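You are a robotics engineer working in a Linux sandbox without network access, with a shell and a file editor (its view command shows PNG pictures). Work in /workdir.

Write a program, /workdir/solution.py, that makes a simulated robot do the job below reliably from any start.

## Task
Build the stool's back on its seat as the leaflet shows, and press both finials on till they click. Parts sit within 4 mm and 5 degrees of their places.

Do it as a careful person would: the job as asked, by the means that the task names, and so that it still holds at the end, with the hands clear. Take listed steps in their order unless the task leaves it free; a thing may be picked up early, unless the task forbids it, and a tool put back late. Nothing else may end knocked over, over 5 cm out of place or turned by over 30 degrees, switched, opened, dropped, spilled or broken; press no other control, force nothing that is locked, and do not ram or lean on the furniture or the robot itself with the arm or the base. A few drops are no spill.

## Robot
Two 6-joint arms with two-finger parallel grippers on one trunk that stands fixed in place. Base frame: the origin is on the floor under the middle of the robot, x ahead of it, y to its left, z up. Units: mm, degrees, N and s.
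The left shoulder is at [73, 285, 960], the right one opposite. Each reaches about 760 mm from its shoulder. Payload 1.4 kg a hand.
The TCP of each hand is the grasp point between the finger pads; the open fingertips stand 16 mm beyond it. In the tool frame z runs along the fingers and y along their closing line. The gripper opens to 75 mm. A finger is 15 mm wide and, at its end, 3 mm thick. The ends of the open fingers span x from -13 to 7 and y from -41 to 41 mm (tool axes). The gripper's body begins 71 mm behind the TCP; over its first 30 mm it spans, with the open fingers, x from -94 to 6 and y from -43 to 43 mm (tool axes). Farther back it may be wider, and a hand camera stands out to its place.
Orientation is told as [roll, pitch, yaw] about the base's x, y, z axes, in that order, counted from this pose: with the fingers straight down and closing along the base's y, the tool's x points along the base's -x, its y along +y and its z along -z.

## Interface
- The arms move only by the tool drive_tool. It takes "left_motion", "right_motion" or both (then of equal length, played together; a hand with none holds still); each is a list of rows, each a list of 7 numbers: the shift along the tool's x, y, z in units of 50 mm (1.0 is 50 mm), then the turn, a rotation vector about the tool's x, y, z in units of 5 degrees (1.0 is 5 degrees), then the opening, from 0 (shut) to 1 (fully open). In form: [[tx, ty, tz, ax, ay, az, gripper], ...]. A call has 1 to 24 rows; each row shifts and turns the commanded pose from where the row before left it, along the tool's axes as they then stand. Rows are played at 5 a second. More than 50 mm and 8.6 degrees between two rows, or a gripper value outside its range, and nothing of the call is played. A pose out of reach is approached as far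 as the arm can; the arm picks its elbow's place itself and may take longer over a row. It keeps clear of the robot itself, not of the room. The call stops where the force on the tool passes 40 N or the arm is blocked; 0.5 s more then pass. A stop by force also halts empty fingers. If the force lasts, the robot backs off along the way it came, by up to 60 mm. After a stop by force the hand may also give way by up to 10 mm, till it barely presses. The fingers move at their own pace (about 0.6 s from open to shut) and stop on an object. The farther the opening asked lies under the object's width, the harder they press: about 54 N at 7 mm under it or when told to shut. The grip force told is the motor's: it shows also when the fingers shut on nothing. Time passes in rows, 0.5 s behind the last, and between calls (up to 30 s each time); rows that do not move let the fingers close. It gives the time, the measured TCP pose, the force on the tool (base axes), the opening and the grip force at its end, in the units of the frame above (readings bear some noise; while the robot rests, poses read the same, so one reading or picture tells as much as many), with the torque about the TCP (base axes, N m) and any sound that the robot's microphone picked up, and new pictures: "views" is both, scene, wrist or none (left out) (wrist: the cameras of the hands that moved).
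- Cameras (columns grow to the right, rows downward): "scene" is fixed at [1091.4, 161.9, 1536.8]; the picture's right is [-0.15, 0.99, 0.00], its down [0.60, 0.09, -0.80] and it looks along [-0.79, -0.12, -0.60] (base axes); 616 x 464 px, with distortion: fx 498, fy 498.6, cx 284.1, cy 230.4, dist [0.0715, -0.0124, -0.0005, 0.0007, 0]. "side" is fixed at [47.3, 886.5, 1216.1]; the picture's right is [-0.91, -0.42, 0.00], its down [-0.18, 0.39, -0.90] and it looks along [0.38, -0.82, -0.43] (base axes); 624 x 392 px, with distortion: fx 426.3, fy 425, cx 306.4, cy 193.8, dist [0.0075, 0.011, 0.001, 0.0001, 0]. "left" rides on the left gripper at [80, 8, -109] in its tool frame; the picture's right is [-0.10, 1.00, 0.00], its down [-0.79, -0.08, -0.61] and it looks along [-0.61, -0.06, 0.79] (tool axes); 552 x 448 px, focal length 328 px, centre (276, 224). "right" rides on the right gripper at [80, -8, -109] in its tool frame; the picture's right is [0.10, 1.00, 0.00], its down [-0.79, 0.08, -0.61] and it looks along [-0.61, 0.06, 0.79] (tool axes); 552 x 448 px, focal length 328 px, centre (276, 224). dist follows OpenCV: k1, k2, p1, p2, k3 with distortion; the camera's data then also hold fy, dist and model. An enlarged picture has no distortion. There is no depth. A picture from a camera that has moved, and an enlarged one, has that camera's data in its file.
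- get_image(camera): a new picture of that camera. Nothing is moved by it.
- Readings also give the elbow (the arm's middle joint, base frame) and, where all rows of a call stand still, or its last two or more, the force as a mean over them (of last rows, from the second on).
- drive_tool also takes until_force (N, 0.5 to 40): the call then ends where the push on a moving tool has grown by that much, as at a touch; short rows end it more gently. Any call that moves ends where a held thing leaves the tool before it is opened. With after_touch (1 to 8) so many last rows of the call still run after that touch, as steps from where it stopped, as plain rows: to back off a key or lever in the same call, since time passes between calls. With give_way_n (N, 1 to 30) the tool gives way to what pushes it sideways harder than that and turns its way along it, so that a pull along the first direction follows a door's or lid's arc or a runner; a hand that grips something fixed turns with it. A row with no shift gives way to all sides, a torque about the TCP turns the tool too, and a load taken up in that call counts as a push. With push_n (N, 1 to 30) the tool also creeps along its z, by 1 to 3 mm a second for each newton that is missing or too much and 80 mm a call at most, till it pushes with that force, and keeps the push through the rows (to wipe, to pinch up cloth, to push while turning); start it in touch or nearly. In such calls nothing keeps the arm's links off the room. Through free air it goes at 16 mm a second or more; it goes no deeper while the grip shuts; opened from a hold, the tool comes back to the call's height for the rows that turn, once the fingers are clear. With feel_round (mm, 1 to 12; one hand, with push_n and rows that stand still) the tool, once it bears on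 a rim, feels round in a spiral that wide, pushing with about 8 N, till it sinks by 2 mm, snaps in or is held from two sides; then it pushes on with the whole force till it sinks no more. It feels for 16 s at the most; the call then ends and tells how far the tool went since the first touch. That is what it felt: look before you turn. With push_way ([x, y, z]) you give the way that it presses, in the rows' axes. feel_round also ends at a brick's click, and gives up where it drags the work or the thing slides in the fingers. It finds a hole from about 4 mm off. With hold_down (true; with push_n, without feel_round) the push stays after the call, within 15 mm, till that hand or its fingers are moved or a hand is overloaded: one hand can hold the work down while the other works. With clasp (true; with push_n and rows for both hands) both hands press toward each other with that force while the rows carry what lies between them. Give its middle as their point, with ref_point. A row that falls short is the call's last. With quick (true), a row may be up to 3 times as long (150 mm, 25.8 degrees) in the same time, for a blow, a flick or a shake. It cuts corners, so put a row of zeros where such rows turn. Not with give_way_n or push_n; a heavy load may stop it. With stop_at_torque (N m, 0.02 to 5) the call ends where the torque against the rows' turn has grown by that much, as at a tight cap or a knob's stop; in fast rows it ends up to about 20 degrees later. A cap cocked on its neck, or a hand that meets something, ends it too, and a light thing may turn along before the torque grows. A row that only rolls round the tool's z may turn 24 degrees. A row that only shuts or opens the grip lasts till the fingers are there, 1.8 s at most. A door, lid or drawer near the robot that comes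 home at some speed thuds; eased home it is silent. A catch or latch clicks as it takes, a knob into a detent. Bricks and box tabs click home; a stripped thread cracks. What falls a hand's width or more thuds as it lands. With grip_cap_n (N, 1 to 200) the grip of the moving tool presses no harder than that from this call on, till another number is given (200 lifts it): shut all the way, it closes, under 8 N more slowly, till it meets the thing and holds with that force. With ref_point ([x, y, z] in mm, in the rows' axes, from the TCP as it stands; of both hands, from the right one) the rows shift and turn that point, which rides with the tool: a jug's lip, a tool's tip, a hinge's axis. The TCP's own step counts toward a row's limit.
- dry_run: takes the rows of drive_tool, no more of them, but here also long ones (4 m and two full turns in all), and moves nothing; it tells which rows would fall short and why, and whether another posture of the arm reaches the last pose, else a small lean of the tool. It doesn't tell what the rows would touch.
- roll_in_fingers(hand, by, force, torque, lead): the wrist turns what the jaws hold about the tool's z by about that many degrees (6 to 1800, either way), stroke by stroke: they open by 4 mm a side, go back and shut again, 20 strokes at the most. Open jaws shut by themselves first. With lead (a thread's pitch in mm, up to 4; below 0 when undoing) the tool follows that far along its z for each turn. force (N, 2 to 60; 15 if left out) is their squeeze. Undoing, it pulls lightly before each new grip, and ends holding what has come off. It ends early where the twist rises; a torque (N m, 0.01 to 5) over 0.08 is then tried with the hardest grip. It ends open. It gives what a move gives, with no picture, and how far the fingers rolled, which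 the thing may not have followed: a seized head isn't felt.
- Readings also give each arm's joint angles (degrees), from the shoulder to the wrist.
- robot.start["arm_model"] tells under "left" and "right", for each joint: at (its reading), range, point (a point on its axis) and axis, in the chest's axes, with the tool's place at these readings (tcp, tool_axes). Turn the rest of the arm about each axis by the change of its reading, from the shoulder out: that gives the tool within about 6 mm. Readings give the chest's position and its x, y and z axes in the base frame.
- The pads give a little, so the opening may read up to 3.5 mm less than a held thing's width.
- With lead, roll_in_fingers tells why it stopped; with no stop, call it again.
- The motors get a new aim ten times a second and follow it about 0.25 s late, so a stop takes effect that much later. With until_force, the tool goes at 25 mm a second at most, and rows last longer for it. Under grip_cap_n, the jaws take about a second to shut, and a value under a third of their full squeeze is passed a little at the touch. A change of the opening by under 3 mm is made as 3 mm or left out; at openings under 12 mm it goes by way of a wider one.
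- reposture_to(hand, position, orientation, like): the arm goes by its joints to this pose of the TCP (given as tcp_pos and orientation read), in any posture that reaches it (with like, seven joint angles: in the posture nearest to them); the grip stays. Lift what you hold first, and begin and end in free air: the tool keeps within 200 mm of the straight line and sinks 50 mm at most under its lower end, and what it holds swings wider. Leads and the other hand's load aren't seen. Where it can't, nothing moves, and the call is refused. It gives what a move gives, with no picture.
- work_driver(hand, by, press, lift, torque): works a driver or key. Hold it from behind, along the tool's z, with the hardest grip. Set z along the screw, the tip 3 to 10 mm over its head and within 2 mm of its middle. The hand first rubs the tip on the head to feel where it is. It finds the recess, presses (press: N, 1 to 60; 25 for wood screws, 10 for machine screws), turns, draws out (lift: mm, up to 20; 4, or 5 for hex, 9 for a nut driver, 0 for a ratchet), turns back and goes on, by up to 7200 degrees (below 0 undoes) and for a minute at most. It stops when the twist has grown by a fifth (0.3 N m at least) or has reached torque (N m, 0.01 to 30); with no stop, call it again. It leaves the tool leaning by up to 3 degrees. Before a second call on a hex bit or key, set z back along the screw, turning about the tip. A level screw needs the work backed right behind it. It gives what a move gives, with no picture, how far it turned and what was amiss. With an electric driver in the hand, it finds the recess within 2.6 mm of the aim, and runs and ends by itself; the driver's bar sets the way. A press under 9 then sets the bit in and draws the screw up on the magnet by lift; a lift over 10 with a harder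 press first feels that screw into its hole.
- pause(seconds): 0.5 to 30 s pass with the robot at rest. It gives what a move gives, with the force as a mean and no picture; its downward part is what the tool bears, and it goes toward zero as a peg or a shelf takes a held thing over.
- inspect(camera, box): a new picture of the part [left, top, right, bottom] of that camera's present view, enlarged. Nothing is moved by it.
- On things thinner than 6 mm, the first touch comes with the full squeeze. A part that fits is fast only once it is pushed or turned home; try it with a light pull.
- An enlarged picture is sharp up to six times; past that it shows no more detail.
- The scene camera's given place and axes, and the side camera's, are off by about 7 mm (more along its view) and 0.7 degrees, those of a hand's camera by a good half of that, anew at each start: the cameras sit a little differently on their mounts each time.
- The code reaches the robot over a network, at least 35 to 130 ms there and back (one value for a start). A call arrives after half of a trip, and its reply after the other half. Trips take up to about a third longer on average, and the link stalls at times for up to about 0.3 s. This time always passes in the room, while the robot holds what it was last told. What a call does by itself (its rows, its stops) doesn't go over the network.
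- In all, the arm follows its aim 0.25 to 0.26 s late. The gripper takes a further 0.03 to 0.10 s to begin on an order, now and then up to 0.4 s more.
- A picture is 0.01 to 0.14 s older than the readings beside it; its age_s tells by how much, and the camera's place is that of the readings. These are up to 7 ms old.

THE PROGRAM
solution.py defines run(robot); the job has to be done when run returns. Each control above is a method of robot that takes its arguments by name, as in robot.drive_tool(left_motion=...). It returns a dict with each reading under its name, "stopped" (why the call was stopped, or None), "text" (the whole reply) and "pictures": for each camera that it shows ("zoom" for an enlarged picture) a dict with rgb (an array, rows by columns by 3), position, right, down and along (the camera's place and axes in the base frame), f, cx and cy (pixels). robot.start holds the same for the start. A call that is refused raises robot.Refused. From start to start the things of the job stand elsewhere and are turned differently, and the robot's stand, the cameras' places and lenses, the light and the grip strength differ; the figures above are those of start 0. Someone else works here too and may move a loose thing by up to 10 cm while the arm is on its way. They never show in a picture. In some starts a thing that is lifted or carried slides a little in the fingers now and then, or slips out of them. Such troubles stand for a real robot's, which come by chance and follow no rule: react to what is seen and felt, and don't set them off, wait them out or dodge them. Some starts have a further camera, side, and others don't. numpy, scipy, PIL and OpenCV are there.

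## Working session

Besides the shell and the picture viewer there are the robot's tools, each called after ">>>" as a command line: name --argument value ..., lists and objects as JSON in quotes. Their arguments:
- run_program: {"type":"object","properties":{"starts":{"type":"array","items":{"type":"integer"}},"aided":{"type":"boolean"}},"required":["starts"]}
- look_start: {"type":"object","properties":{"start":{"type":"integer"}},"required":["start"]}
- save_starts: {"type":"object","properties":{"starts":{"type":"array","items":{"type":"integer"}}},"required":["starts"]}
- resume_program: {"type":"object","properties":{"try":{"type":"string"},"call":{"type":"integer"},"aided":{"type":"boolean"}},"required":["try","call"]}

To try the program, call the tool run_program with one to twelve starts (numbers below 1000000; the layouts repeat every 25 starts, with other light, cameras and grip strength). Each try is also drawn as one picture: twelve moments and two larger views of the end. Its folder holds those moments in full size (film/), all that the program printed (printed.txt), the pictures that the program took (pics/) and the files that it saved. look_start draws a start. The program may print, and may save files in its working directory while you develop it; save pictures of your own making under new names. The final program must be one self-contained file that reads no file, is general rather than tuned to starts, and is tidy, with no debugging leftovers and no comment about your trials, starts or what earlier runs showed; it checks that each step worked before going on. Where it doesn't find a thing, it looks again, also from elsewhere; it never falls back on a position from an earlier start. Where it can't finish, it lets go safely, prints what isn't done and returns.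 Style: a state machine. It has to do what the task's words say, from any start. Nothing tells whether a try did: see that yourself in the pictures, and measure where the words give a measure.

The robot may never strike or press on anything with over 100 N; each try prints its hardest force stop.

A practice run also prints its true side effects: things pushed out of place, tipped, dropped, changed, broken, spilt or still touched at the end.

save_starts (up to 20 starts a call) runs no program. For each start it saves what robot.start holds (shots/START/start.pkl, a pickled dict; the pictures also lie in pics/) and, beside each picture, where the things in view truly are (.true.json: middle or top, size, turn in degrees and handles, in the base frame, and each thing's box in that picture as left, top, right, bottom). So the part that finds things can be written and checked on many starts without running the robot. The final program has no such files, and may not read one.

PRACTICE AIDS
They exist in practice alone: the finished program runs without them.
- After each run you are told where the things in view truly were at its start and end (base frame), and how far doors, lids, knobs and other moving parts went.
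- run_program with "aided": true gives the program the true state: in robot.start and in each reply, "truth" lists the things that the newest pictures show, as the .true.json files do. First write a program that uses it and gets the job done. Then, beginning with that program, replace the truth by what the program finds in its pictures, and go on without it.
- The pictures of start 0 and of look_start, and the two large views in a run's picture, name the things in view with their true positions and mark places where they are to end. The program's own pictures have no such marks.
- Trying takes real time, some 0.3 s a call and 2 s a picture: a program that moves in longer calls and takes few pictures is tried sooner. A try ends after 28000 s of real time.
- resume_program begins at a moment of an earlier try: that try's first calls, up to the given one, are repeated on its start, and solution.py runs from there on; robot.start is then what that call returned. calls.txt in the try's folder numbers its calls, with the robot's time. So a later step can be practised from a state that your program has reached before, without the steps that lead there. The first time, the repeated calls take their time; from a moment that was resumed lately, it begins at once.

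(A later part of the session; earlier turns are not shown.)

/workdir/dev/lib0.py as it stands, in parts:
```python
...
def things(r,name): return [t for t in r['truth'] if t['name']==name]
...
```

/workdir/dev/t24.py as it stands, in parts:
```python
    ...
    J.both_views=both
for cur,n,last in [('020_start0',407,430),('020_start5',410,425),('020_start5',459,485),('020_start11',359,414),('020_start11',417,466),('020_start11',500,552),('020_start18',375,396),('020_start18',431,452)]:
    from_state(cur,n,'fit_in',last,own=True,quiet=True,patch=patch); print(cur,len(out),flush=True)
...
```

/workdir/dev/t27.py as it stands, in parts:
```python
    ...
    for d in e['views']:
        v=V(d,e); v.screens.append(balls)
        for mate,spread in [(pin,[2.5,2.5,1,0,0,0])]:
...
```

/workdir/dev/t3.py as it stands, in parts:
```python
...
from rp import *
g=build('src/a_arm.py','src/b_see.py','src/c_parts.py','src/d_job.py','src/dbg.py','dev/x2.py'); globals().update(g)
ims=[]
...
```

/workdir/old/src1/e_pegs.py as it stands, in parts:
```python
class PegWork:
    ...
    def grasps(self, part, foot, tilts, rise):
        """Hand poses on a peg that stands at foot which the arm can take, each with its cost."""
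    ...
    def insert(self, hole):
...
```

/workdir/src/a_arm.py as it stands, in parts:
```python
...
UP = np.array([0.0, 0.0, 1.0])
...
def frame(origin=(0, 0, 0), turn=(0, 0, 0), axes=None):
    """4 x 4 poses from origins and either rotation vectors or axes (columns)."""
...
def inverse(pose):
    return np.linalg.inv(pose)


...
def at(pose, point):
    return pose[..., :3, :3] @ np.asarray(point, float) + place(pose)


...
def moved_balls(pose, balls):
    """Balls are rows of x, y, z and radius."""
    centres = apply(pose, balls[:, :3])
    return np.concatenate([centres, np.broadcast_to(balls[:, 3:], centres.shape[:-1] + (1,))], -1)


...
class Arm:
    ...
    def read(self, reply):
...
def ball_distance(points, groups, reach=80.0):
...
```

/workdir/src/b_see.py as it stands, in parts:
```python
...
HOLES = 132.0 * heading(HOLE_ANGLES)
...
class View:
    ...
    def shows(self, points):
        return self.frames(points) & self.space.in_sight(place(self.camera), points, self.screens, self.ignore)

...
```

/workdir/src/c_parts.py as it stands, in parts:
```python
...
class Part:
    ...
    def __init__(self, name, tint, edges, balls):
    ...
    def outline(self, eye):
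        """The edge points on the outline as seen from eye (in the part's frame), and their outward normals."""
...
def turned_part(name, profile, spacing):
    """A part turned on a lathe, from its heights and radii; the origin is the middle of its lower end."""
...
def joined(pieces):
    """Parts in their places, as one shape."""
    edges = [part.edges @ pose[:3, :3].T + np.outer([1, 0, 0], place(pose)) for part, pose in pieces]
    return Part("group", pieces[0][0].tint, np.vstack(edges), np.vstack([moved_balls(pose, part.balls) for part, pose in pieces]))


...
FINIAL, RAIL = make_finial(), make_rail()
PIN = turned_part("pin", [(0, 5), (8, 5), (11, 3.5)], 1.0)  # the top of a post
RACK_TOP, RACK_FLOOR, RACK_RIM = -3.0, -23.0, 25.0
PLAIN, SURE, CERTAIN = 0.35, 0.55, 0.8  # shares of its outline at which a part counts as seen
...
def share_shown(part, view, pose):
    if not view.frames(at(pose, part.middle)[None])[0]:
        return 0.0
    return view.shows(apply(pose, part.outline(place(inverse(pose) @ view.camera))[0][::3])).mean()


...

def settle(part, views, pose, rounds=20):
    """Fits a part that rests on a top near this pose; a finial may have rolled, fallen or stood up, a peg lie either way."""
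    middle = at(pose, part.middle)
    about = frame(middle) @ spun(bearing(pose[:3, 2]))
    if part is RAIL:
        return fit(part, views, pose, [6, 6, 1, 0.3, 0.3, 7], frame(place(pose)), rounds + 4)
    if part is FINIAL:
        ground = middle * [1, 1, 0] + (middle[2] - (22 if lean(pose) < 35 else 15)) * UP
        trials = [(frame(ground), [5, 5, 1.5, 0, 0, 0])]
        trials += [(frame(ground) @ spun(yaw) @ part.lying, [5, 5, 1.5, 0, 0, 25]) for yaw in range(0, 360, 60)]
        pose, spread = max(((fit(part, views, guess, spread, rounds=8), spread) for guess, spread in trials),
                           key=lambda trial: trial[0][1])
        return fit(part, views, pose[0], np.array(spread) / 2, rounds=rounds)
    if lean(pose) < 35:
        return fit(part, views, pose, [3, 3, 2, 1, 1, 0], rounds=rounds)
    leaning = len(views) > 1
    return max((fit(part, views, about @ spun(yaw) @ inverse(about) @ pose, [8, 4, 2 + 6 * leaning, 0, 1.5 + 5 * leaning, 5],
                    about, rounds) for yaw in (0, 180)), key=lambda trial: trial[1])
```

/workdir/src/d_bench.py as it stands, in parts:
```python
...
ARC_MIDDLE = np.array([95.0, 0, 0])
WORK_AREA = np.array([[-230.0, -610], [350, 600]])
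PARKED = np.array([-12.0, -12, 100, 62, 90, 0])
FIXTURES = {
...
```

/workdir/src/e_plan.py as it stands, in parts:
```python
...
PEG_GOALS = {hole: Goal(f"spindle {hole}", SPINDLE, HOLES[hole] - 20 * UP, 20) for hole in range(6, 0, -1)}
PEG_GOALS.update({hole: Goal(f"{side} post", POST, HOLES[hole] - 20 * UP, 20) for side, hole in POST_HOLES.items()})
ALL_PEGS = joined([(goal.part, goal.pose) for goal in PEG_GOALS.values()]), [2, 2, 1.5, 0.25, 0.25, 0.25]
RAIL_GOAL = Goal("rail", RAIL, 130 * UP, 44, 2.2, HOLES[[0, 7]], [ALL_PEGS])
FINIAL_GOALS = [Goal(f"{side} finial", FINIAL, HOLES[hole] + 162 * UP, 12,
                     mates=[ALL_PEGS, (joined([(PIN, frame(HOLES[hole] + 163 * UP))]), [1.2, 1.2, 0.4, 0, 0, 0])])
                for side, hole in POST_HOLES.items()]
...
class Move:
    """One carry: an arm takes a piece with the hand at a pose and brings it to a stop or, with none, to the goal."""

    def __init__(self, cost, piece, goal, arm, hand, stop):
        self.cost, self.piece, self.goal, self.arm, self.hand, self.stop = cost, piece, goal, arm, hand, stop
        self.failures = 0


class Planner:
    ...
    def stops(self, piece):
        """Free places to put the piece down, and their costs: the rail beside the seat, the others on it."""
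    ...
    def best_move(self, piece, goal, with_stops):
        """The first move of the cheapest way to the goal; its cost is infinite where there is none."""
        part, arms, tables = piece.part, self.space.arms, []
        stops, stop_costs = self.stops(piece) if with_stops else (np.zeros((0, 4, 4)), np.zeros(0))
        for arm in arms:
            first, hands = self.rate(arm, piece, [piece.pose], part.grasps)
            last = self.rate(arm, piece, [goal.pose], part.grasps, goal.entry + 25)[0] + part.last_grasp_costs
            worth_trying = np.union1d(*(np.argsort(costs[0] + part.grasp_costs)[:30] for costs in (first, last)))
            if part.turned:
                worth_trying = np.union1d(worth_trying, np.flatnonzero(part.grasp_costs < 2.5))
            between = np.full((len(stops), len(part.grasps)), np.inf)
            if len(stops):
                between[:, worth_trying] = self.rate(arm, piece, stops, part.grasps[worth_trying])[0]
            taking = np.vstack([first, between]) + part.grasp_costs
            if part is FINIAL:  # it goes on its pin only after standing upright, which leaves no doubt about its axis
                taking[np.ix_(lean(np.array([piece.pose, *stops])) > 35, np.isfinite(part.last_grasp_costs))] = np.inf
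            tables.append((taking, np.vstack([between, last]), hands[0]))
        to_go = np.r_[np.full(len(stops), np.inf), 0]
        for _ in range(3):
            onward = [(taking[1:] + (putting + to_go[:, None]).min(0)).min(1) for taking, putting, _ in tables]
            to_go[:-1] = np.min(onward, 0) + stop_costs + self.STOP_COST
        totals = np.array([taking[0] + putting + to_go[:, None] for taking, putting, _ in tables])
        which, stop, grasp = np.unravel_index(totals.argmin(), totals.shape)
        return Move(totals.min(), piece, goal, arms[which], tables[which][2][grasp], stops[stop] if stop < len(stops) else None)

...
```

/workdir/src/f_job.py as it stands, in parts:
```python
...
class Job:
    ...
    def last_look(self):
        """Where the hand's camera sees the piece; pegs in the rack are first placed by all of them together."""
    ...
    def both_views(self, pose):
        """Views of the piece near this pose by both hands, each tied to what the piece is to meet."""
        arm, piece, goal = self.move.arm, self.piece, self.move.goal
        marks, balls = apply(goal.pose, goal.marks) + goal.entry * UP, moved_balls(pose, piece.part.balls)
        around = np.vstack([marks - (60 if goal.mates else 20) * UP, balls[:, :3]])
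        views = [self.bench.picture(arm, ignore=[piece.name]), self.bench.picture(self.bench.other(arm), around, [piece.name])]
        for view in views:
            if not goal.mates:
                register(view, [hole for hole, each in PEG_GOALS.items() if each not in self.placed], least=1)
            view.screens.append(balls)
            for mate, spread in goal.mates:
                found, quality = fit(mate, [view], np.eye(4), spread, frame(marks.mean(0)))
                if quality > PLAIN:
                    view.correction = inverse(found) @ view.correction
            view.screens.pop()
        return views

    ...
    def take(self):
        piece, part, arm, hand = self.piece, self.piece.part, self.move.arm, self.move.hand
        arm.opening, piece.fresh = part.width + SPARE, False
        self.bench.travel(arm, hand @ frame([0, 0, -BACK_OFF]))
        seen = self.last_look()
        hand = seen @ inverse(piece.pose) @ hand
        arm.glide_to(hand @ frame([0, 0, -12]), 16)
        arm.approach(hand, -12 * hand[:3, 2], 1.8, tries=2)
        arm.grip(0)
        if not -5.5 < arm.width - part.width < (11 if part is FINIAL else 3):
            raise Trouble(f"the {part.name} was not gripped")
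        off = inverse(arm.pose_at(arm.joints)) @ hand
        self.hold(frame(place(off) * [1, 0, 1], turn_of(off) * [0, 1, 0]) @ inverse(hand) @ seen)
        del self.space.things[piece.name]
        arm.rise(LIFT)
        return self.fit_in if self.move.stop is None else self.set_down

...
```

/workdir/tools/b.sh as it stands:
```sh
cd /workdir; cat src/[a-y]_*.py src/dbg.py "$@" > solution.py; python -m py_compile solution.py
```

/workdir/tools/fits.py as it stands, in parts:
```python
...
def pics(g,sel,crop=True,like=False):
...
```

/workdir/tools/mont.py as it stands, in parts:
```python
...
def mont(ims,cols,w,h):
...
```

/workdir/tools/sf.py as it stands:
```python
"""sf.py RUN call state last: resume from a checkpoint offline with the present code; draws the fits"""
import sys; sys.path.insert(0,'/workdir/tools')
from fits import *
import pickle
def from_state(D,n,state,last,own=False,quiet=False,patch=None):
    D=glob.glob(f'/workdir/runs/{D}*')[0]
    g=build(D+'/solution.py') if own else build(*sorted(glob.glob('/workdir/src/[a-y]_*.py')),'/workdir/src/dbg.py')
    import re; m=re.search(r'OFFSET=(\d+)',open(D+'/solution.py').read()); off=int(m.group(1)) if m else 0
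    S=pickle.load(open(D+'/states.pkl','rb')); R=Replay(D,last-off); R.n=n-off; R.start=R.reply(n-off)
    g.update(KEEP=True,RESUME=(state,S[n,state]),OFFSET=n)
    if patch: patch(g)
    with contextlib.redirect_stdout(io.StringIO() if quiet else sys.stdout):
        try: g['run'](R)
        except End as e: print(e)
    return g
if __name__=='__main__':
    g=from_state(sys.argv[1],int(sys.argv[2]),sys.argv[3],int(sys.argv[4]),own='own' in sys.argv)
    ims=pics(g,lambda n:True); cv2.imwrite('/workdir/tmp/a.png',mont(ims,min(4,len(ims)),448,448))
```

```bash
cd /workdir && sed -e 's/v.screens.append(balls)/v.screens.append(balls+[0,0,0,3])/' -e 's/^sel=.*/sel=[i for i in range(len(DATA)) if i not in (8,9,10,11,12)]/' dev/t26.py > dev/t27.py; OMP_NUM_THREADS=1 python dev/t27.py | cut -c1-170
```

```text
 0 [0.7 0.3 0. ] 0.86 [-0.3  0.6  0.1] 0.67 | [ 3.2 -1.   1.1] 0.73 [ 0.7  0.7 -0. ] 0.81 | fin [ 1.7 -5.3 23.1] q 0.78 in hand [ 6.6 -2.2 27.3] lean 0.5
 1 [-1.   2.5 -0.6] 0.84 [ 1.  -0.7  0.2] 0.87 | [ 3.6 -1.3  1.8] 0.73 [ 0.3  0.2 -0.1] 0.77 | fin [ 5.8 -2.2  8.1] q 0.83 in hand [ 7.1 -1.  26.7] lean 10.7
 2 [-0.9  2.2  0.7] 0.87 [ 0.5 -0.1  0.1] 0.80 | [ 3.9 -0.7  1.1] 0.71 [0.7 1.1 0.1] 0.77 | fin [ 0.2 -1.2  7. ] q 0.79 in hand [ 6.4 -0.7 27.4] lean 1.5
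 3 [-2.9  0.3  0.1] 0.85 [ 1.6 -0.6  0.1] 0.82 | [ 3.3 -1.5  1.6] 0.71 [0.6 0.6 0. ] 0.78 | fin [1.5 1.2 3.2] q 0.78 in hand [ 6.8 -0.9 27.1] lean 2.0
 4 [-1.8  1.9 -1.4] 0.85 [ 2.3 -1.2  0.1] 0.77 | [ 3.6 -1.1  1.5] 0.71 [0.6 0.5 0.2] 0.76 | fin [ 0.1 -0.3  3.9] q 0.75 in hand [ 6.8 -0.9 27.1] lean 0.9
 5 [ 0.   0.8 -0.9] 0.87 [ 0.3 -0.   0.1] 0.75 | [ 2.5 -0.7  2.7] 0.79 [ 0.6  0.4 -0. ] 0.83 | fin [-1.9 -4.8 28. ] q 0.84 in hand [ 8.7 -2.7 23.2] lean 1.1
 6 [-1.5  1.2  0.3] 0.85 [ 1.  -0.3  0.1] 0.89 | [ 2.9 -0.2  2.2] 0.74 [0.6 1.1 0.1] 0.79 | fin [1.6 0.  5.1] q 0.83 in hand [ 8.7 -1.3 23.7] lean 1.3
 7 [-1.3  0.9 -0.9] 0.86 [ 1.2 -0.2 -0. ] 0.89 | [ 3.2 -0.4  2. ] 0.76 [0.6 1.  0.1] 0.83 | fin [1.7 1.5 5.6] q 0.82 in hand [ 8.4 -1.  22.7] lean 0.3
13 [ 0.7  0.6 -0.3] 0.89 [0.2 0.2 0.1] 0.78 | [ 0.5 -1.1  0.2] 0.73 [0.7 1.3 0.1] 0.87 | fin [ 1.9 -3.7 25.4] q 0.86 in hand [ 6.5 -2.7 27.7] lean 0.6
14 [-0.5 -2.5 -2.3] 0.88 [1.7 0.4 0.2] 0.78 | [ 0.6 -1.2  0.2] 0.66 [0.9 1.9 0.2] 0.86 | fin [0.4 3.2 3.7] q 0.83 in hand [ 7.  -0.4 29.4] lean 0.6
15 [ 1.  -0.2 -0. ] 0.91 [0.3 0.3 0.2] 0.76 | [ 0.8 -0.8  0.5] 0.65 [ 0.4  0.6 -0. ] 0.79 | fin [-0.5 -1.1  4.9] q 0.84 in hand [ 7.1 -0.9 29.1] lean 1.1
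16 [-0.7 -0.9 -0.8] 0.88 [ 0.9 -0.1  0.2] 0.73 | [ 1.4 -0.1 -0. ] 0.69 [0.6 1.2 0.1] 0.83 | fin [-0.2  2.2  3.4] q 0.86 in hand [ 7.2 -0.7 28.8] lean 3.2
17 [ 0.3 -1.4  0.3] 0.90 [ 0.1 -0.2  0. ] 0.78 | [ 1.3 -0.   0. ] 0.70 [0.6 0.9 0.1] 0.80 | fin [1.6 3.3 2.4] q 0.82 in hand [ 6.7 -0.6 29.5] lean 0.4
18 [-1.5  1.7 -0.3] 0.89 [1.5 0.4 0.1] 0.82 | [ 1.4 -0.3  0.1] 0.68 [0.5 0.9 0.1] 0.78 | fin [-1.  -0.7  4.5] q 0.83 in hand [ 7.  -1.4 28.7] lean 0.9
19 [0.  0.3 0.8] 0.89 [0.2 0.  0. ] 0.78 | [ 1.4 -0.6 -0.5] 0.66 [0.9 1.9 0.3] 0.85 | fin [0.8 2.8 2.3] q 0.80 in hand [ 6.5 -0.4 29.4] lean 0.2
20 [ 0.3  1.6 -0.9] 0.90 [0.  1.2 0. ] 0.73 | [ 1.1 -1.  -0. ] 0.65 [0.8 1.3 0.1] 0.83 | fin [-1.6 -1.2  4.9] q 0.84 in hand [ 7.  -2.1 28.2] lean 1.0
21 [-0.2 -1.3 -0.7] 0.89 [1.2 0.2 0.1] 0.69 | [ 1.5 -0.7  0.1] 0.67 [ 0.5  0.9 -0. ] 0.81 | fin [0.2 1.7 2.8] q 0.83 in hand [ 6.8 -0.7 29.2] lean 0.6
22 [-0.4  0.1  1.1] 0.89 [ 0.4 -0.5  0.1] 0.78 | [ 1.  -1.8  1.1] 0.66 [0.3 0.4 0. ] 0.81 | fin [0.5 3.3 3.2] q 0.87 in hand [ 6.7 -0.4 29.7] lean 0.3
23 [-0.2  0.3  0.5] 0.90 [ 0.5 -0.3  0. ] 0.75 | [ 1.6 -0.9  0.2] 0.68 [0.5 0.7 0.1] 0.85 | fin [0.7 2.5 3.5] q 0.86 in hand [ 6.7 -0.8 29.6] lean 0.4
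24 [-0.4  0.9 -0.5] 0.88 [ 1.4 -0.5  0.2] 0.86 | [ 1.8 -1.3  1.7] 0.76 [0.4 0.6 0.1] 0.81 | fin [-2.   1.8 21.7] q 0.88 in hand [ 7.2 -0.6 28.8] lean 1.6
25 [0.1 0.5 0.7] 0.88 [ 0.1 -0.5  0.1] 0.76 | [ 2.3 -1.   1.4] 0.75 [0.6 0.7 0.1] 0.75 | fin [0.2 2.5 3.5] q 0.78 in hand [ 6.9 -0.6 29.8] lean 1.5
26 [-0.3  1.9 -1. ] 0.89 [ 1.7 -0.4  0.1] 0.83 | [ 2.9 -0.8  1.3] 0.74 [0.8 0.8 0.1] 0.77 | fin [-0.8 -1.9  5.8] q 0.82 in hand [ 6.8 -1.1 29.3] lean 0.5
27 [-1.2 -0.3 -1.4] 0.86 [ 1.7 -0.7  0.1] 0.86 | [ 2.3 -1.4  1.3] 0.72 [1.1 1.1 0.2] 0.78 | fin [0.4 0.7 4.4] q 0.80 in hand [ 6.7 -1.  29.2] lean 1.2
28 [-1.5 -0.7 -1.8] 0.87 [ 3.  -0.4  0.1] 0.84 | [ 2.7 -1.3  1.6] 0.71 [0.6 0.6 0.1] 0.70 | fin [-1.7 -1.5  2.7] q 0.81 in hand [ 7.4 -1.5 29. ] lean 0.6
29 [-0.6 -1.6  1.4] 0.87 [ 0.8 -0.   0. ] 0.88 | [ 2.9 -1.3  1.4] 0.75 [0.5 0.5 0.1] 0.75 | fin [1.3 1.7 3. ] q 0.83 in hand [ 7.2 -1.1 29.5] lean 0.8
30 [-1.4  0.5  1.2] 0.87 [ 1.3 -0.8  0.1] 0.88 | [ 2.2 -1.8  1.1] 0.72 [1.1 1.  0.1] 0.79 | fin [2.6 1.3 3.6] q 0.84 in hand [ 7.2 -1.3 29.6] lean 0.8
31 [-1.   1.6 -1.3] 0.89 [ 2.  -0.7  0.2] 0.78 | [ 2.4 -2.   0.8] 0.64 [1.2 1.1 0.2] 0.78 | fin [-2.9 -0.3  5.4] q 0.81 in hand [ 7.2 -1.  28.7] lean 0.7
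32 [-1.5  0.2 -3.2] 0.88 [ 4.8 -1.8  0.2] 0.76 | [ 3.7 -1.9  0.3] 0.64 [1.7 1.2 0.4] 0.71 | fin [-0.7  2.2  0.6] q 0.79 in hand [ 7.4 -1.  29.2] lean 1.3
33 [-0.1  0.7 -1.4] 0.88 [ 1.8 -0.4  0.1] 0.77 | [ 2.7 -1.9  1.1] 0.67 [0.8 0.7 0. ] 0.75 | fin [-0.8 -1.8  4.7] q 0.79 in hand [ 7.1 -0.4 29.2] lean 1.3
34 [-1.1 -1.  -0.2] 0.88 [ 2.4 -1.1  0.2] 0.85 | [ 2.4 -2.4  1.8] 0.66 [0.5 0.4 0. ] 0.71 | fin [0.7 0.6 3.9] q 0.81 in hand [ 7.2 -0.6 29.4] lean 1.1
35 [ 2.8 -0.5 -1.5] 0.83 [-0.2 -0.3  0.1] 0.88 | [0.8 0.5 0.5] 0.76 [ 0.7 -0.6  0.1] 0.86 | fin [ 0.6  6.4 26.2] q 0.91 in hand [ 8.8  3.2 24.8] lean 1.7
36 [-0.6  0.6 -2.5] 0.77 [1.3 0.9 0.2] 0.64 | [ 1.9 -0.4  0. ] 0.73 [ 0.5 -0.3 -0. ] 0.83 | fin [ 1.9 -1.9  2.9] q 0.83 in hand [ 9.8  0.6 26.6] lean 1.6
37 [ 1.1  0.2 -5.8] 0.79 [3.4 2.8 0.4] 0.64 | [1.3 0.3 0.1] 0.72 [ 0.9 -0.7  0. ] 0.84 | fin [ 0.9 -1.   2.6] q 0.79 in hand [ 9.9 -0.6 27. ] lean 0.1
38 [ 2.5 -0.1 -0.1] 0.84 [0.2 0.  0.2] 0.78 | [0.5 0.6 0.9] 0.66 [ 0.8 -0.3 -0. ] 0.74 | fin [-3.5  2.8  5.4] q 0.88 in hand [ 9.9  1.  26.3] lean 1.4
39 [ 0.4  1.4 -3.2] 0.79 [2.1 0.2 0.2] 0.76 | [1.3 0.3 0.6] 0.73 [ 0.2 -0.2 -0.1] 0.83 | fin [-0.  -0.3  5.3] q 0.88 in hand [ 9.5  0.6 26.3] lean 0.4
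40 [1.6 2.1 0.4] 0.85 [ 0.6 -0.1  0. ] 0.80 | [1.3 0.5 0.6] 0.74 [ 0.5 -0.4  0.1] 0.84 | fin [ 1.3 -2.1  3.6] q 0.88 in hand [ 9.6 -0.6 27.2] lean 0.4
41 [ 0.1 -1.3 -0.3] 0.82 [1.1 0.7 0.2] 0.78 | [1.6 0.5 0.8] 0.73 [ 0.4 -0.2 -0. ] 0.84 | fin [-1.9  1.7  5.6] q 0.84 in hand [ 9.4  0.1 26.9] lean 0.3
42 [ 0.2  0.6 -5.4] 0.78 [4.6 4.2 0.5] 0.81 | [1.  0.8 0.6] 0.74 [ 0.7 -0.4  0.1] 0.78 | fin [-0.5  0.   4. ] q 0.75 in hand [ 9.5  0.1 27. ] lean 0.5
43 [ 0.8  2.4 -1.1] 0.79 [-0.5 -0.6 -0. ] 0.67 | [0.8 1.8 0.4] 0.68 [ 1.  -0.5 -0.1] 0.85 | fin [ 0.2 -2.1  4. ] q 0.90 in hand [ 9.6 -0.5 26.4] lean 0.5
44 [ 1.4  1.8 -0.2] 0.83 [1.  0.7 0.2] 0.73 | [ 1.5  1.3 -0. ] 0.68 [ 1.6 -1.   0.1] 0.81 | fin [-1.6  0.2  5. ] q 0.87 in hand [10.  -0.5 26.7] lean 0.6
45 [ 0.6  2.8 -2.8] 0.81 [2.4 0.8 0.4] 0.86 | [1.8 0.9 0.1] 0.72 [ 1.1 -0.5  0.1] 0.83 | fin [ 0.5 -0.9  4.8] q 0.78 in hand [ 9.8 -0.  26.1] lean 0.2
46 [-0.3  0.7 -0.3] 0.87 [1.  0.3 0. ] 0.78 | [ 1.8 -0.2  1. ] 0.83 [0.7 1.  0. ] 0.87 | fin [-2.9 -5.2 31.1] q 0.90 in hand [14.3 -2.7 24.3] lean 0.6
47 [-1.5 -1.3 -0.9] 0.86 [ 1.9 -0.6  0.2] 0.90 | [2.4 0.6 0.9] 0.82 [ 0.4  0.8 -0. ] 0.85 | fin [1.7 1.8 4.6] q 0.85 in hand [14.1 -0.5 25.5] lean 0.3
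48 [-0.3  0.3 -3.3] 0.85 [ 2.2 -0.4  0.2] 0.83 | [2.  0.  1.4] 0.79 [0.6 1.  0.1] 0.79 | fin [-1.7 -0.2  3.3] q 0.82 in hand [14.4 -0.2 25.1] lean 0.8
49 [-0.9 -0.2 -0.9] 0.87 [ 1.7 -0.8  0.2] 0.83 | [2.4 0.8 0.2] 0.75 [0.7 1.1 0.2] 0.82 | fin [-2.3 -0.5  3.3] q 0.83 in hand [14.2 -0.5 25. ] lean 0.6
50 [-0.8 -0.5 -0.2] 0.83 [ 0.1 -0.   0. ] 0.85 | [2.3 1.1 0.9] 0.72 [ 1.2 -1.2  0.1] 0.88 | fin [ 5.2  1.2 26.4] q 0.85 in hand [10.6  1.8 22.9] lean 1.3
51 [-0.8  0.  -1. ] 0.82 [1.6 0.3 0.3] 0.83 | [1.9 1.4 0.9] 0.69 [ 1.4 -1.2  0.1] 0.87 | fin [ 1.7 -0.3  6. ] q 0.88 in hand [11.4  1.5 23.6] lean 1.2
52 [-0.6 -2.1 -0.5] 0.86 [2.2 1.4 0. ] 0.79 | [2.2 1.3 0.8] 0.67 [ 1.4 -1.1  0.1] 0.86 | fin [-3.   1.   6.2] q 0.85 in hand [11.5  1.2 23.6] lean 1.9
53 [ 0.  -1.7  0.2] 0.86 [1.4 1.  0.1] 0.79 | [2.5 1.5 1. ] 0.68 [ 1.3 -1.1 -0.1] 0.86 | fin [0.  0.6 5.1] q 0.80 in hand [11.6  1.5 23.6] lean 0.3
```

```bash
cd /workdir && cat > dev/t28.py <<'E'
import sys; sys.path.insert(0,'/workdir/tools')
from sf import *
ims=[]
for run,n,last in [('020_start0',546,551),('020_start0',554,559),('020_start0',602,605),('020_start0',614,617),('020_start0',651,654),('020_start0',655,658),('020_start0',492,495),('020_start11',330,335)]:
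    def patch(g):
        s0=g['settle']
        def settle(part,views,pose,rounds=20):
            r=s0(part,views,pose,rounds)
            if r[1]>.55:
                v=views[0]; p=part.outline(g['place'](g['inverse'](r[0])@v.camera))[0]; sh=v.shows(g['apply'](r[0],p))
                print(run,n,g['at'](r[0],part.middle).round(),'q %.2f shown %.2f'%(r[1],sh.mean()),rounds,file=sys.stderr)
                g['FITS'].append((part,views,pose,r,-n,[v.camera],[sh]))
            return r
        g['settle']=settle
    g=from_state(run,n,'look',last,own=True,quiet=True,patch=patch)
    ims+=pics(g,lambda n:n<0)
cv2.imwrite('/workdir/tmp/a.png',mont([(cv2.resize(a,(300,300)),t) for a,t in ims],5,300,300))
E
rm -f tmp/a.png; OMP_NUM_THREADS=1 python dev/t28.py
```

```text
020_start0 546 [131.  18.  15.] q 0.63 shown 0.78 20
020_start0 546 [ 80. 103.  14.] q 0.60 shown 0.77 10
020_start0 554 [125.  11.  16.] q 0.63 shown 0.57 20
020_start0 554 [64. 25. 15.] q 0.75 shown 0.33 10
020_start0 602 [-220. -740.  -13.] q 0.63 shown 1.00 10
020_start0 602 [ -76. -740.  -13.] q 0.63 shown 1.00 10
020_start0 602 [-256. -742.  -15.] q 0.64 shown 1.00 10
020_start0 602 [ -49. -736.  -13.] q 0.62 shown 1.00 10
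020_start0 614 [-414. -993.  -16.] q 0.59 shown 0.92 20
020_start0 614 [-401. -995.  -15.] q 0.57 shown 1.00 10
020_start0 651 [  88. -108.   14.] q 0.75 shown 0.97 20
020_start0 651 [  89. -107.   14.] q 0.77 shown 0.95 10
020_start0 651 [  65. -127.   14.] q 0.59 shown 0.84 10
020_start0 655 [  81. -120.   13.] q 0.71 shown 0.44 20
020_start0 655 [  48. -121.   20.] q 0.66 shown 0.85 10
020_start11 330 [-111.   50.   14.] q 0.79 shown 1.00 20
020_start11 330 [ 44. 123.  24.] q 0.65 shown 0.87 10
```

View /workdir/tmp/a.png

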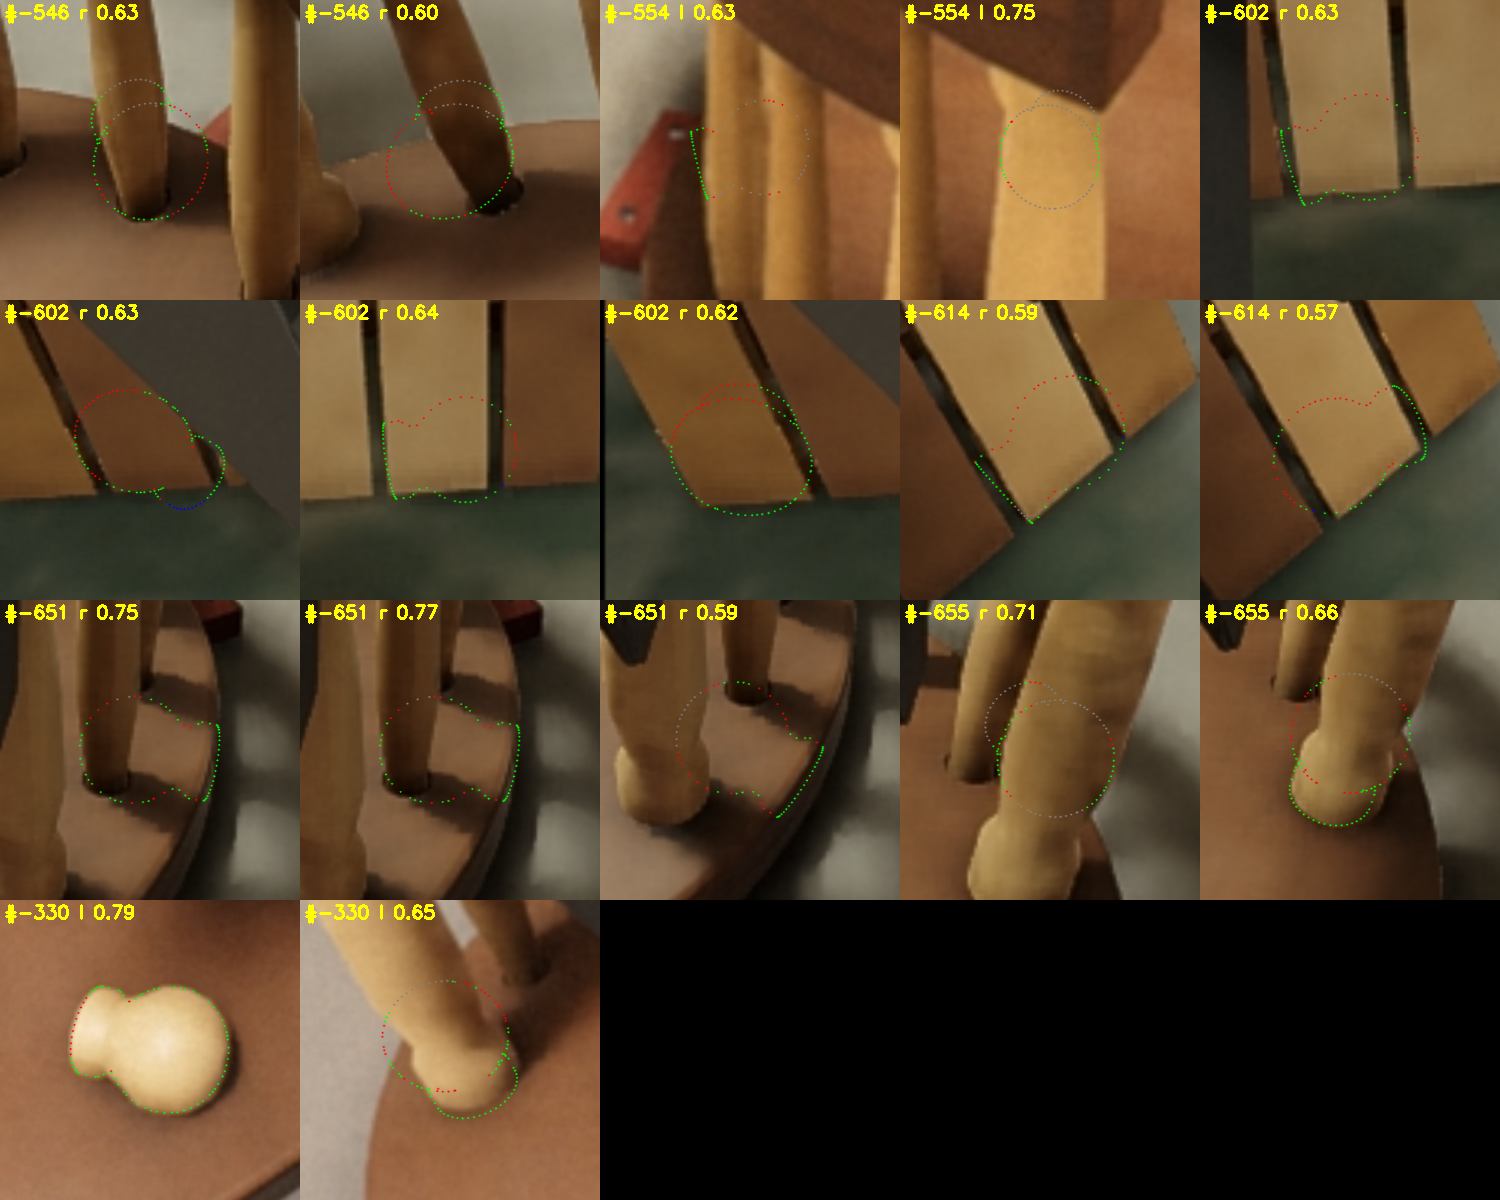

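```bash
cd /workdir && sed -n 205,275p runs/020_start5/printed.txt | cut -c1-190; grep -h "STOPPED\|SOUND\|slipped" runs/*/printed.txt | cut -c1-150 | sort | uniq -c | sort -rn | head -30
```

```text
LOOK #430 t=894 
   fit finial #433 r [-148.4 -267.3  -16.4] moved [0.1 0.1 0.1] lean 79.0@75 yaw 75.3 q 0.74
TAKE #433 t=898 right finial no. 10 at [-143.  -246.4  -12.2] cost 24 tilt -18 head 75 -> (array([-112., -105.,   22.]), 0)
   fit finial #436 r [-150.3 -268.1  -14.4] moved [-1.9 -0.8  2. ] lean 79.0@75 yaw 75.3 q 0.91
   approach right 2 miss [ 5.3  2.4 -2. ] bias [ -5.6   9.9   2.4 -13.7   4.5  -1.1]
SET_DOWN #441 t=921 
   release: off [ 3.6  7.2 14.5] lean 1.2@-87 yaw 96.4 F [ 0.1 -0.9  0.4] w 28.4
LOOK #448 t=939 
   fit finial #451 r [-109.2  -97.3    0.5] moved [-0.   0.   0.1] lean 0.0@0 yaw 0.0 q 0.77
TAKE #451 t=944 right finial no. 10 at [-109.2  -97.3   22.5] cost 5 tilt 20 head 52 -> right finial
   fit finial #454 r [-110.7  -96.5    1.1] moved [-1.5  0.8  0.6] lean 0.0@0 yaw 0.0 q 0.81
   approach right 2 miss [ 8.6  5.4 -1. ] bias [ -4.8   8.7   3.6 -12.9   5.2   0.1]
FIT_IN #459 t=964 
   fit group #465 r [ 1.3 -1.  -4.2] moved [ 1.4 -0.6 -4.4] lean 0.2@68 yaw 0.1 q 0.89
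   fit group #465 r [0.2 0.9 0. ] moved [0.2 0.9 0. ] lean 0.0@0 yaw 0.0 q 0.67
   fit group #465 l [ 2.2 -0.8  1.8] moved [ 2.6 -0.3  1.1] lean 0.5@38 yaw 0.1 q 0.82
   fit group #465 l [ 0.7 -0.8  0.2] moved [ 0.7 -0.8  0.2] lean 0.0@0 yaw 0.0 q 0.64
   fit finial #465 rl [ 92.4 -98.7 163.8] moved [ 0.2  2.  -0.3] lean 1.3@82 yaw -29.3 q 0.76
   approach right 3 miss [ 37.9  22.2 -19.2] bias [ -4.4   6.9   5.4 -11.8   5.2   1.3]
   fit group #470 r [ 1.2 -0.4 -2.1] moved [ 1.6  0.9 -2.7] lean 0.6@55 yaw 0.5 q 0.85
   fit group #470 r [2.2 0.3 0.5] moved [2.2 0.3 0.5] lean 0.0@0 yaw 0.0 q 0.67
   fit group #470 l [ 5.4  3.3 -0.6] moved [ 5.3  3.3 -0.4] lean 0.1@146 yaw -0.0 q 0.52
   fit group #470 l [3.  1.4 0.4] moved [3.  1.4 0.4] lean 0.0@0 yaw 0.0 q 0.53
   fit finial #470 rl [  79.2 -105.7  162.2] moved [-4.7 -4.1  1.3] lean 6.1@25 yaw -29.8 q 0.71
   approach right 3 miss [ 26.3  15.7 -17.9] bias [ -4.1   5.1   7.2 -11.1   5.5   1.2]
   fit group #475 r [ 1.6  0.3 -2. ] moved [ 1.8  1.5 -2.3] lean 0.7@77 yaw 0.2 q 0.87
   fit group #475 r [ 3.1 -0.2  0.7] moved [ 3.1 -0.2  0.7] lean 0.0@0 yaw 0.0 q 0.66
   fit group #475 l [4.2 4.4 0. ] moved [ 4.5  4.4 -0.4] lean 0.3@0 yaw 0.0 q 0.48
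   fit group #475 l [3.2 1.3 0.4] moved [3.2 1.3 0.4] lean 0.0@0 yaw 0.0 q 0.53
   fit finial #475 rl [  70.6 -109.3  163.5] moved [-4.  -2.3  1.4] lean 1.2@0 yaw -30.0 q 0.69
   approach right 3 miss [ 19.4  12.2 -16.8] bias [ -3.9   3.3   9.  -10.7   5.6   1.2]
   fit group #480 r [ 0.3 -1.4 -0.9] moved [ 0.8  0.1 -1.7] lean 0.8@56 yaw 0.4 q 0.87
   fit group #480 r [1.6 0.6 0.5] moved [1.6 0.6 0.5] lean 0.0@0 yaw 0.0 q 0.68
   fit group #480 l [5.8 3.6 0.7] moved [6.  3.6 0.5] lean 0.2@55 yaw -0.1 q 0.48
   fit group #480 l [ 1.6  2.  -0.2] moved [ 1.6  2.  -0.2] lean 0.0@0 yaw 0.0 q 0.60
   fit finial #480 rl [  68.2 -110.4  163.4] moved [0.  0.1 0.2] lean 0.6@173 yaw -30.2 q 0.69
   approach right 3 miss [ 12.8   8.6 -15.9] bias [ -4.    1.5  10.8 -11.    5.5   1.3]
   fit group #485 r [ 0.4 -0.8 -4.6] moved [ 0.7  0.3 -5. ] lean 0.5@64 yaw 0.3 q 0.80
   fit group #485 r [-0.4  2.7  0.1] moved [-0.4  2.7  0.1] lean 0.0@0 yaw 0.0 q 0.66
   fit group #485 l [5.9 3.6 0.5] moved [5.9 3.8 0.4] lean 0.1@84 yaw 0.0 q 0.58
   fit group #485 l [1.5 2.  0. ] moved [1.5 2.  0. ] lean 0.0@0 yaw 0.0 q 0.64
   fit finial #485 rl [  65.  -115.3  164.8] moved [ 3.9 -0.8  0.6] lean 2.1@52 yaw -30.2 q 0.77
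STOPPED 487 stopped in row 14 (right hand): the held thing left the tool; the commanded pose is now the measured one
  SOUND 487 heard thud
the right arm was stopped: stopped in row 14 (right hand): the held thing left the tool; the commanded pose is now the measured one
RECOVER #487 t=1027 
SEARCH #490 t=1033 
LOOK #501 t=1052 
   fit finial #504 r [ -79.6 -291.2  -17.7] moved [-0.1 -0.4  0.2] lean 79.0@59 yaw 59.2 q 0.77
TAKE #504 t=1057 right finial no. 12 at [ -68.5 -272.7  -13.5] cost 56 tilt 4 head 0 -> (array([-112.,  -35.,   15.]), 79)
   fit finial #507 r [ -79.1 -288.6  -17.4] moved [0.4 2.6 0.3] lean 79.0@59 yaw 59.2 q 0.83
   approach right 2 miss [-45.6 -48.6   7.1] bias [-2.7  2.1 10.2 -9.2  4.4  0.9]
the finial was not gripped
RECOVER #511 t=1073 
LOOK #514 t=1077 
   fit finial #517 r [ -81.2 -290.2  -15.1] moved [0.1 0.2 0.1] lean 79.0@59 yaw 59.2 q 0.90
TAKE #517 t=1081 right finial no. 12 at [ -70.2 -271.7  -10.9] cost 51 tilt 4 head 0 -> (array([-112.,  -35.,   15.]), 79)
   fit finial #520 r [ -76.  -290.9  -14.9] moved [ 5.2 -0.7  0.2] lean 79.0@59 yaw 59.2 q 0.69
   approach right 2 miss [-37.2 -38.7   4.7] bias [-1.5  3.3  9.  -8.   3.2  2.1]
the finial was not gripped
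RECOVER #524 t=1095 
LOOK #527 t=1100 
   fit finial #530 r [ -78.3 -294.8  -14.5] moved [ 1.  -0.2  0.1] lean 79.0@58 yaw 58.1 q 0.80
TAKE #530 t=1104 right finial no. 12 at [ -66.9 -276.4  -10.3] cost 54 tilt 15 head 7 -> (array([-112., -105.,   15.]), 79)
   fit finial #533 r [ -78.3 -294.8  -14.5] moved [0. 0. 0.] lean 79.0@58 yaw 58.1 q 0.00
the finial is not seen in front of the hand
RECOVER #533 t=1110 
LOOK #536 t=1114 
   fit finial #539 r [ -76.  -295.   -15.6] moved [ 0.1  0.1 -0.1] lean 79.0@53 yaw 54.0 q 0.76
no way was found to move a finial
RECOVER #539 t=1118 
      1 STOPPED 73 stopped in row 9 (right hand): the force on the tool changed by as much as was asked; the commanded pose now lies on the row's line, as far
      1 STOPPED 528 stopped in row 6 (right hand): the held thing left the tool; the commanded pose is now the measured one
      1 STOPPED 487 stopped in row 14 (right hand): the held thing left the tool; the commanded pose is now the measured one
      1 STOPPED 288 stopped in row 11 (left hand): the force on the tool passed its limit at 46 N (the readings are from after the stop) (hand on the robot's 
      1 STOPPED 197 stopped in row 7 (right hand): the arm was blocked; the commanded pose is now the measured one
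      1 STOPPED 180 stopped in row 15 (right hand): the arm was blocked (hand on something outside); the commanded pose is now the measured one
      1   SOUND 554 heard snap
      1   SOUND 532 heard thud, thud
      1   SOUND 487 heard thud
      1   SOUND 469 heard snap
      1   SOUND 454 heard snap
      1   SOUND 432 heard snap
      1   SOUND 427 heard snap
      1   SOUND 399 heard snap
      1   SOUND 395 heard snap
```

```bash
cd /workdir && python - <<'E'
import re
def sub(f,a,b,n=1):
    s=open(f).read(); assert s.count(a)>=1,(f,a); open(f,'w').write(s.replace(a,b) if n==0 else s.replace(a,b,n))
sub('src/c_parts.py','PIN = turned_part("pin", [(0, 5), (8, 5), (11, 3.5)], 1.0)  # the top of a post','PIN = turned_part("pin", [(0, 8), (3, 6.5), (3, 5), (11, 5), (14, 3.5)], 1.0)  # what the rail leaves free of a post')
sub('src/e_plan.py','mates=[ALL_PEGS, (joined([(PIN, frame(HOLES[hole] + 163 * UP))]), [1.2, 1.2, 0.4, 0, 0, 0])])','mates=[(ALL_PEGS, [2, 2, 0.8, 0.25, 0.25, 0.25]),\n                            (joined([(PIN, frame(HOLES[hole] + 160 * UP))]), [1.5, 1.5, 0.5, 0, 0, 0])])')
sub('src/e_plan.py','ALL_PEGS = joined([(goal.part, goal.pose) for goal in PEG_GOALS.values()]), [2, 2, 1.5, 0.25, 0.25, 0.25]','ALL_PEGS = joined([(goal.part, goal.pose) for goal in PEG_GOALS.values()])')
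sub('src/e_plan.py','HOLES[[0, 7]], [ALL_PEGS])','HOLES[[0, 7]], [(ALL_PEGS, [2, 2, 1.5, 0.25, 0.25, 0.25])])')
sub('src/f_job.py','view.screens.append(balls)','view.screens.append(balls + [0, 0, 0, 3])')
# grasp kept in the move
sub('src/e_plan.py','''    def __init__(self, cost, piece, goal, arm, hand, stop):
        self.cost, self.piece, self.goal, self.arm, self.hand, self.stop = cost, piece, goal, arm, hand, stop
        self.failures = 0''','''    def __init__(self, cost, piece, goal, arm, hand, grasp, stop):
        self.cost, self.piece, self.goal, self.arm, self.stop = cost, piece, goal, arm, stop
        self.hand, self.grasp, self.failures = hand, grasp, 0''')
sub('src/e_plan.py','''        return Move(totals.min(), piece, goal, arms[which], tables[which][2][grasp], stops[stop] if stop < len(stops) else None)''','''        return Move(totals.min(), piece, goal, arms[which], tables[which][2][grasp], part.grasps[grasp], [*stops, None][stop])''')
sub('src/f_job.py','''        seen = self.last_look()
        hand = seen @ inverse(piece.pose) @ hand
''','''        hand = self.last_look() @ inverse(piece.pose) @ hand
''')
sub('src/f_job.py','@ inverse(hand) @ seen)','@ inverse(self.move.grasp))')
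# plausibility
sub('src/c_parts.py','''def settle(part, views, pose, rounds=20):
    """Fits a part that rests on a top near this pose; a finial may have rolled, fallen or stood up, a peg lie either way."""
''','''def settle(part, views, pose, rounds=20):
    """Fits a part that rests near this pose. It has no quality off the bench, mostly hidden or inside another thing."""
    pose, quality = fit_resting(part, views, pose, rounds)
    middle, balls, view = at(pose, part.middle)[:2], moved_balls(pose, part.balls), views[0]
    others = [thing for name, thing in view.space.things.items() if name not in view.ignore]
    return pose, quality * ((WORK_AREA[0] < middle).all() and (middle < WORK_AREA[1]).all()
                            and max(share_shown(part, view, pose) for view in views) > 0.5
                            and (ball_distance(balls[:, :3], others) - balls[:, 3]).min() > -7)


def fit_resting(part, views, pose, rounds):
    """A finial may have rolled, fallen or stood up, and a peg may lie either way."""
''')
sub('src/d_bench.py','WORK_AREA = np.array([[-230.0, -610], [350, 600]])\n','')
sub('src/c_parts.py','RACK_TOP, RACK_FLOOR','WORK_AREA = np.array([[-230.0, -610], [350, 600]])\nRACK_TOP, RACK_FLOOR')
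E
grep -n "Move(" -r tools/*.py dev/*.py | head; cat tools/kin.py | head -120
```

```text
"""kin.py [layouts]: runs the job's planning and routing on a kinematic stand-in with perfect perception"""
import sys,pickle,io,contextlib,time; sys.path.insert(0,'/workdir/tools')
from rp import *; from lay import layout
import glob
def simulate(s,flip=(0,0),moved=None,verbose=False,only=None):
    g=build(*sorted(glob.glob('/workdir/src/[a-y]_*.py'))); globals().update({k:v for k,v in g.items() if k!='run'})
    start=pickle.load(open(f'/workdir/shots/{s}/start.pkl','rb'))
    class Fake:
        class Refused(Exception): pass
        def __init__(r): r.start=start; r.P={n:read_pose(start,n) for n in('left','right')}; r.w={'left':75,'right':75}; r.t=0
        def reply(r):
            d={'stopped':None,'text':'','heard':'snap'}
            for n in r.P:
                d[n+'_tcp_pos']=place(r.P[n]); d[n+'_orientation']=Rotation.from_matrix(r.P[n][:3,:3]*[-1,1,-1]).as_euler('xyz',degrees=True); d[n+'_width']=r.w[n]; d[n+'_joint angles']=[0]*7
            return d
        def drive_tool(r,left_motion=None,right_motion=None,**o):
            n='left' if left_motion else 'right'
            for w in left_motion or right_motion:
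                assert norm(np.array(w[:3]))<=1 and norm(np.array(w[3:6]))<=1.72,w
                r.P[n]=r.P[n]@frame(np.array(w[:3])*50,np.array(w[3:6])*5); r.t+=.2
            r.w[n]=w[6]*75 or job.piece.part.width; r.t+=.6
            return r.reply()
        def pause(r,seconds): r.t+=seconds; return r.reply()
    R=Fake(); job=Job(R); T=layout(s); o=np.array([t['centre'] for t in T if 'seat' in t['name']][0])+[-7.5,0,14]
    for a in job.bench.arms: a.error[:]=0; a.error[SHIFT]=SHOULDERS[a.name]-o
    Arm.drag=lambda s,w:0*w; Arm.bend=lambda s,j,f:np.zeros(6)
    class V:
        def __init__(v,arm): v.arm=arm; v.screens=[]; v.correction=np.eye(4)
    Bench.picture=lambda b,arm,around=None,ignore=():V(arm)
    g['fit']=lambda part,views,pose,*a,**k:(pose,1.); g['settle']=lambda part,views,pose,*a,**k:(pose,1.); g['register']=lambda *a,**k:[]
    job.space.boxes=dict(FIXTURES); job.space.boxes['block 0']=box([-43,-416,TABLE],[148,-224,-3]); job.space.boxes['block 1']=box([-104,-193,TABLE],[-30,-166,-12])
    k=0
    for x,y in [(122.5,-390),(122.5,-250),(-17.5,-250),(122.5,-320),(52.5,-390),(-17.5,-320),(52.5,-250),(52.5,-320)]: job.add(POST if x>100 and y!=-320 else SPINDLE,frame([x,y,RACK_FLOOR])).fresh=True
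    for t in T:
        c=np.array(t['centre'])-o
        if 'rail' in t['name']:
            P=spun(t['yaw']+90); job.add(RAIL,frame([c[0],c[1],TABLE])@P@RAIL.lying)
        elif 'finial' in t['name']:
            if moved is not None: c[:2]=moved[k]
            job.add(FINIAL,frame([c[0],c[1],TABLE])@spun(t['yaw']+180*flip[k])@frame([3.4,0,0])@FINIAL.lying); k+=1
    for a in job.bench.arms: a.sweep(np.array([PARKED]))
    job.anchor=job.choose; job.early=[p for p in job.loose if p.part is FINIAL and job.planner.gets_shut_in(p)]
    if only:
        for goal in GOALS:
            if goal.part.name not in only and not (goal.part is FINIAL) : job.book([p for p in job.loose if p.part is goal.part][0],goal)
        job.early=[]
    log=[]; take=Job.take
    def traced(j):
        m=j.move; log.append('%s%s%.0f%s'%(m.arm.name[0],m.piece.part.name[0].upper(),m.cost,'' if m.stop is None else '*'))
        if verbose: print(m.arm.name,m.piece.name,at(m.piece.pose,m.piece.part.middle).round(),'cost %.0f tilt %d head %d'%(m.cost,(180-lean(m.hand))*(1 if m.hand[2,0]<0 else -1),bearing(m.hand[:3,1])-90),m.goal.name if m.stop is None else (at(m.stop,m.piece.part.middle).round(),round(lean(m.stop))))
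        return take(j)
    Job.search=lambda j:print('SEARCH')
    Job.take=traced; out=io.StringIO(); t0=time.time()
    with contextlib.redirect_stdout(sys.stdout if verbose else out): job.run(job.choose)
    print(s,flip,'placed',len(job.placed),' '.join(log),'t %.0f cpu %.0f'%(R.t,time.time()-t0),dict(Counter(out.getvalue().strip().split('\n'))) if out.getvalue() else '',flush=True)
    return job,g
if __name__=='__main__':
    for s in [int(a) for a in sys.argv[1:] if a.isdigit()] or range(25): simulate(s,(s%2,s//2%2) if 'flip' not in sys.argv else (1-s%2,1-s//2%2),verbose='v' in sys.argv,only=['finial'] if 'fin' in sys.argv else None)
```

```bash
cd /workdir && sh tools/b.sh && OMP_NUM_THREADS=1 python tools/kin.py 3
```

```text
3 (1, 1) placed 11 rS6 rS7 rS6 rS6 rS5 rS5 rP7 rP5 lR8 rF26* lF6 rF25* rF6 t 464 cpu 35 
```

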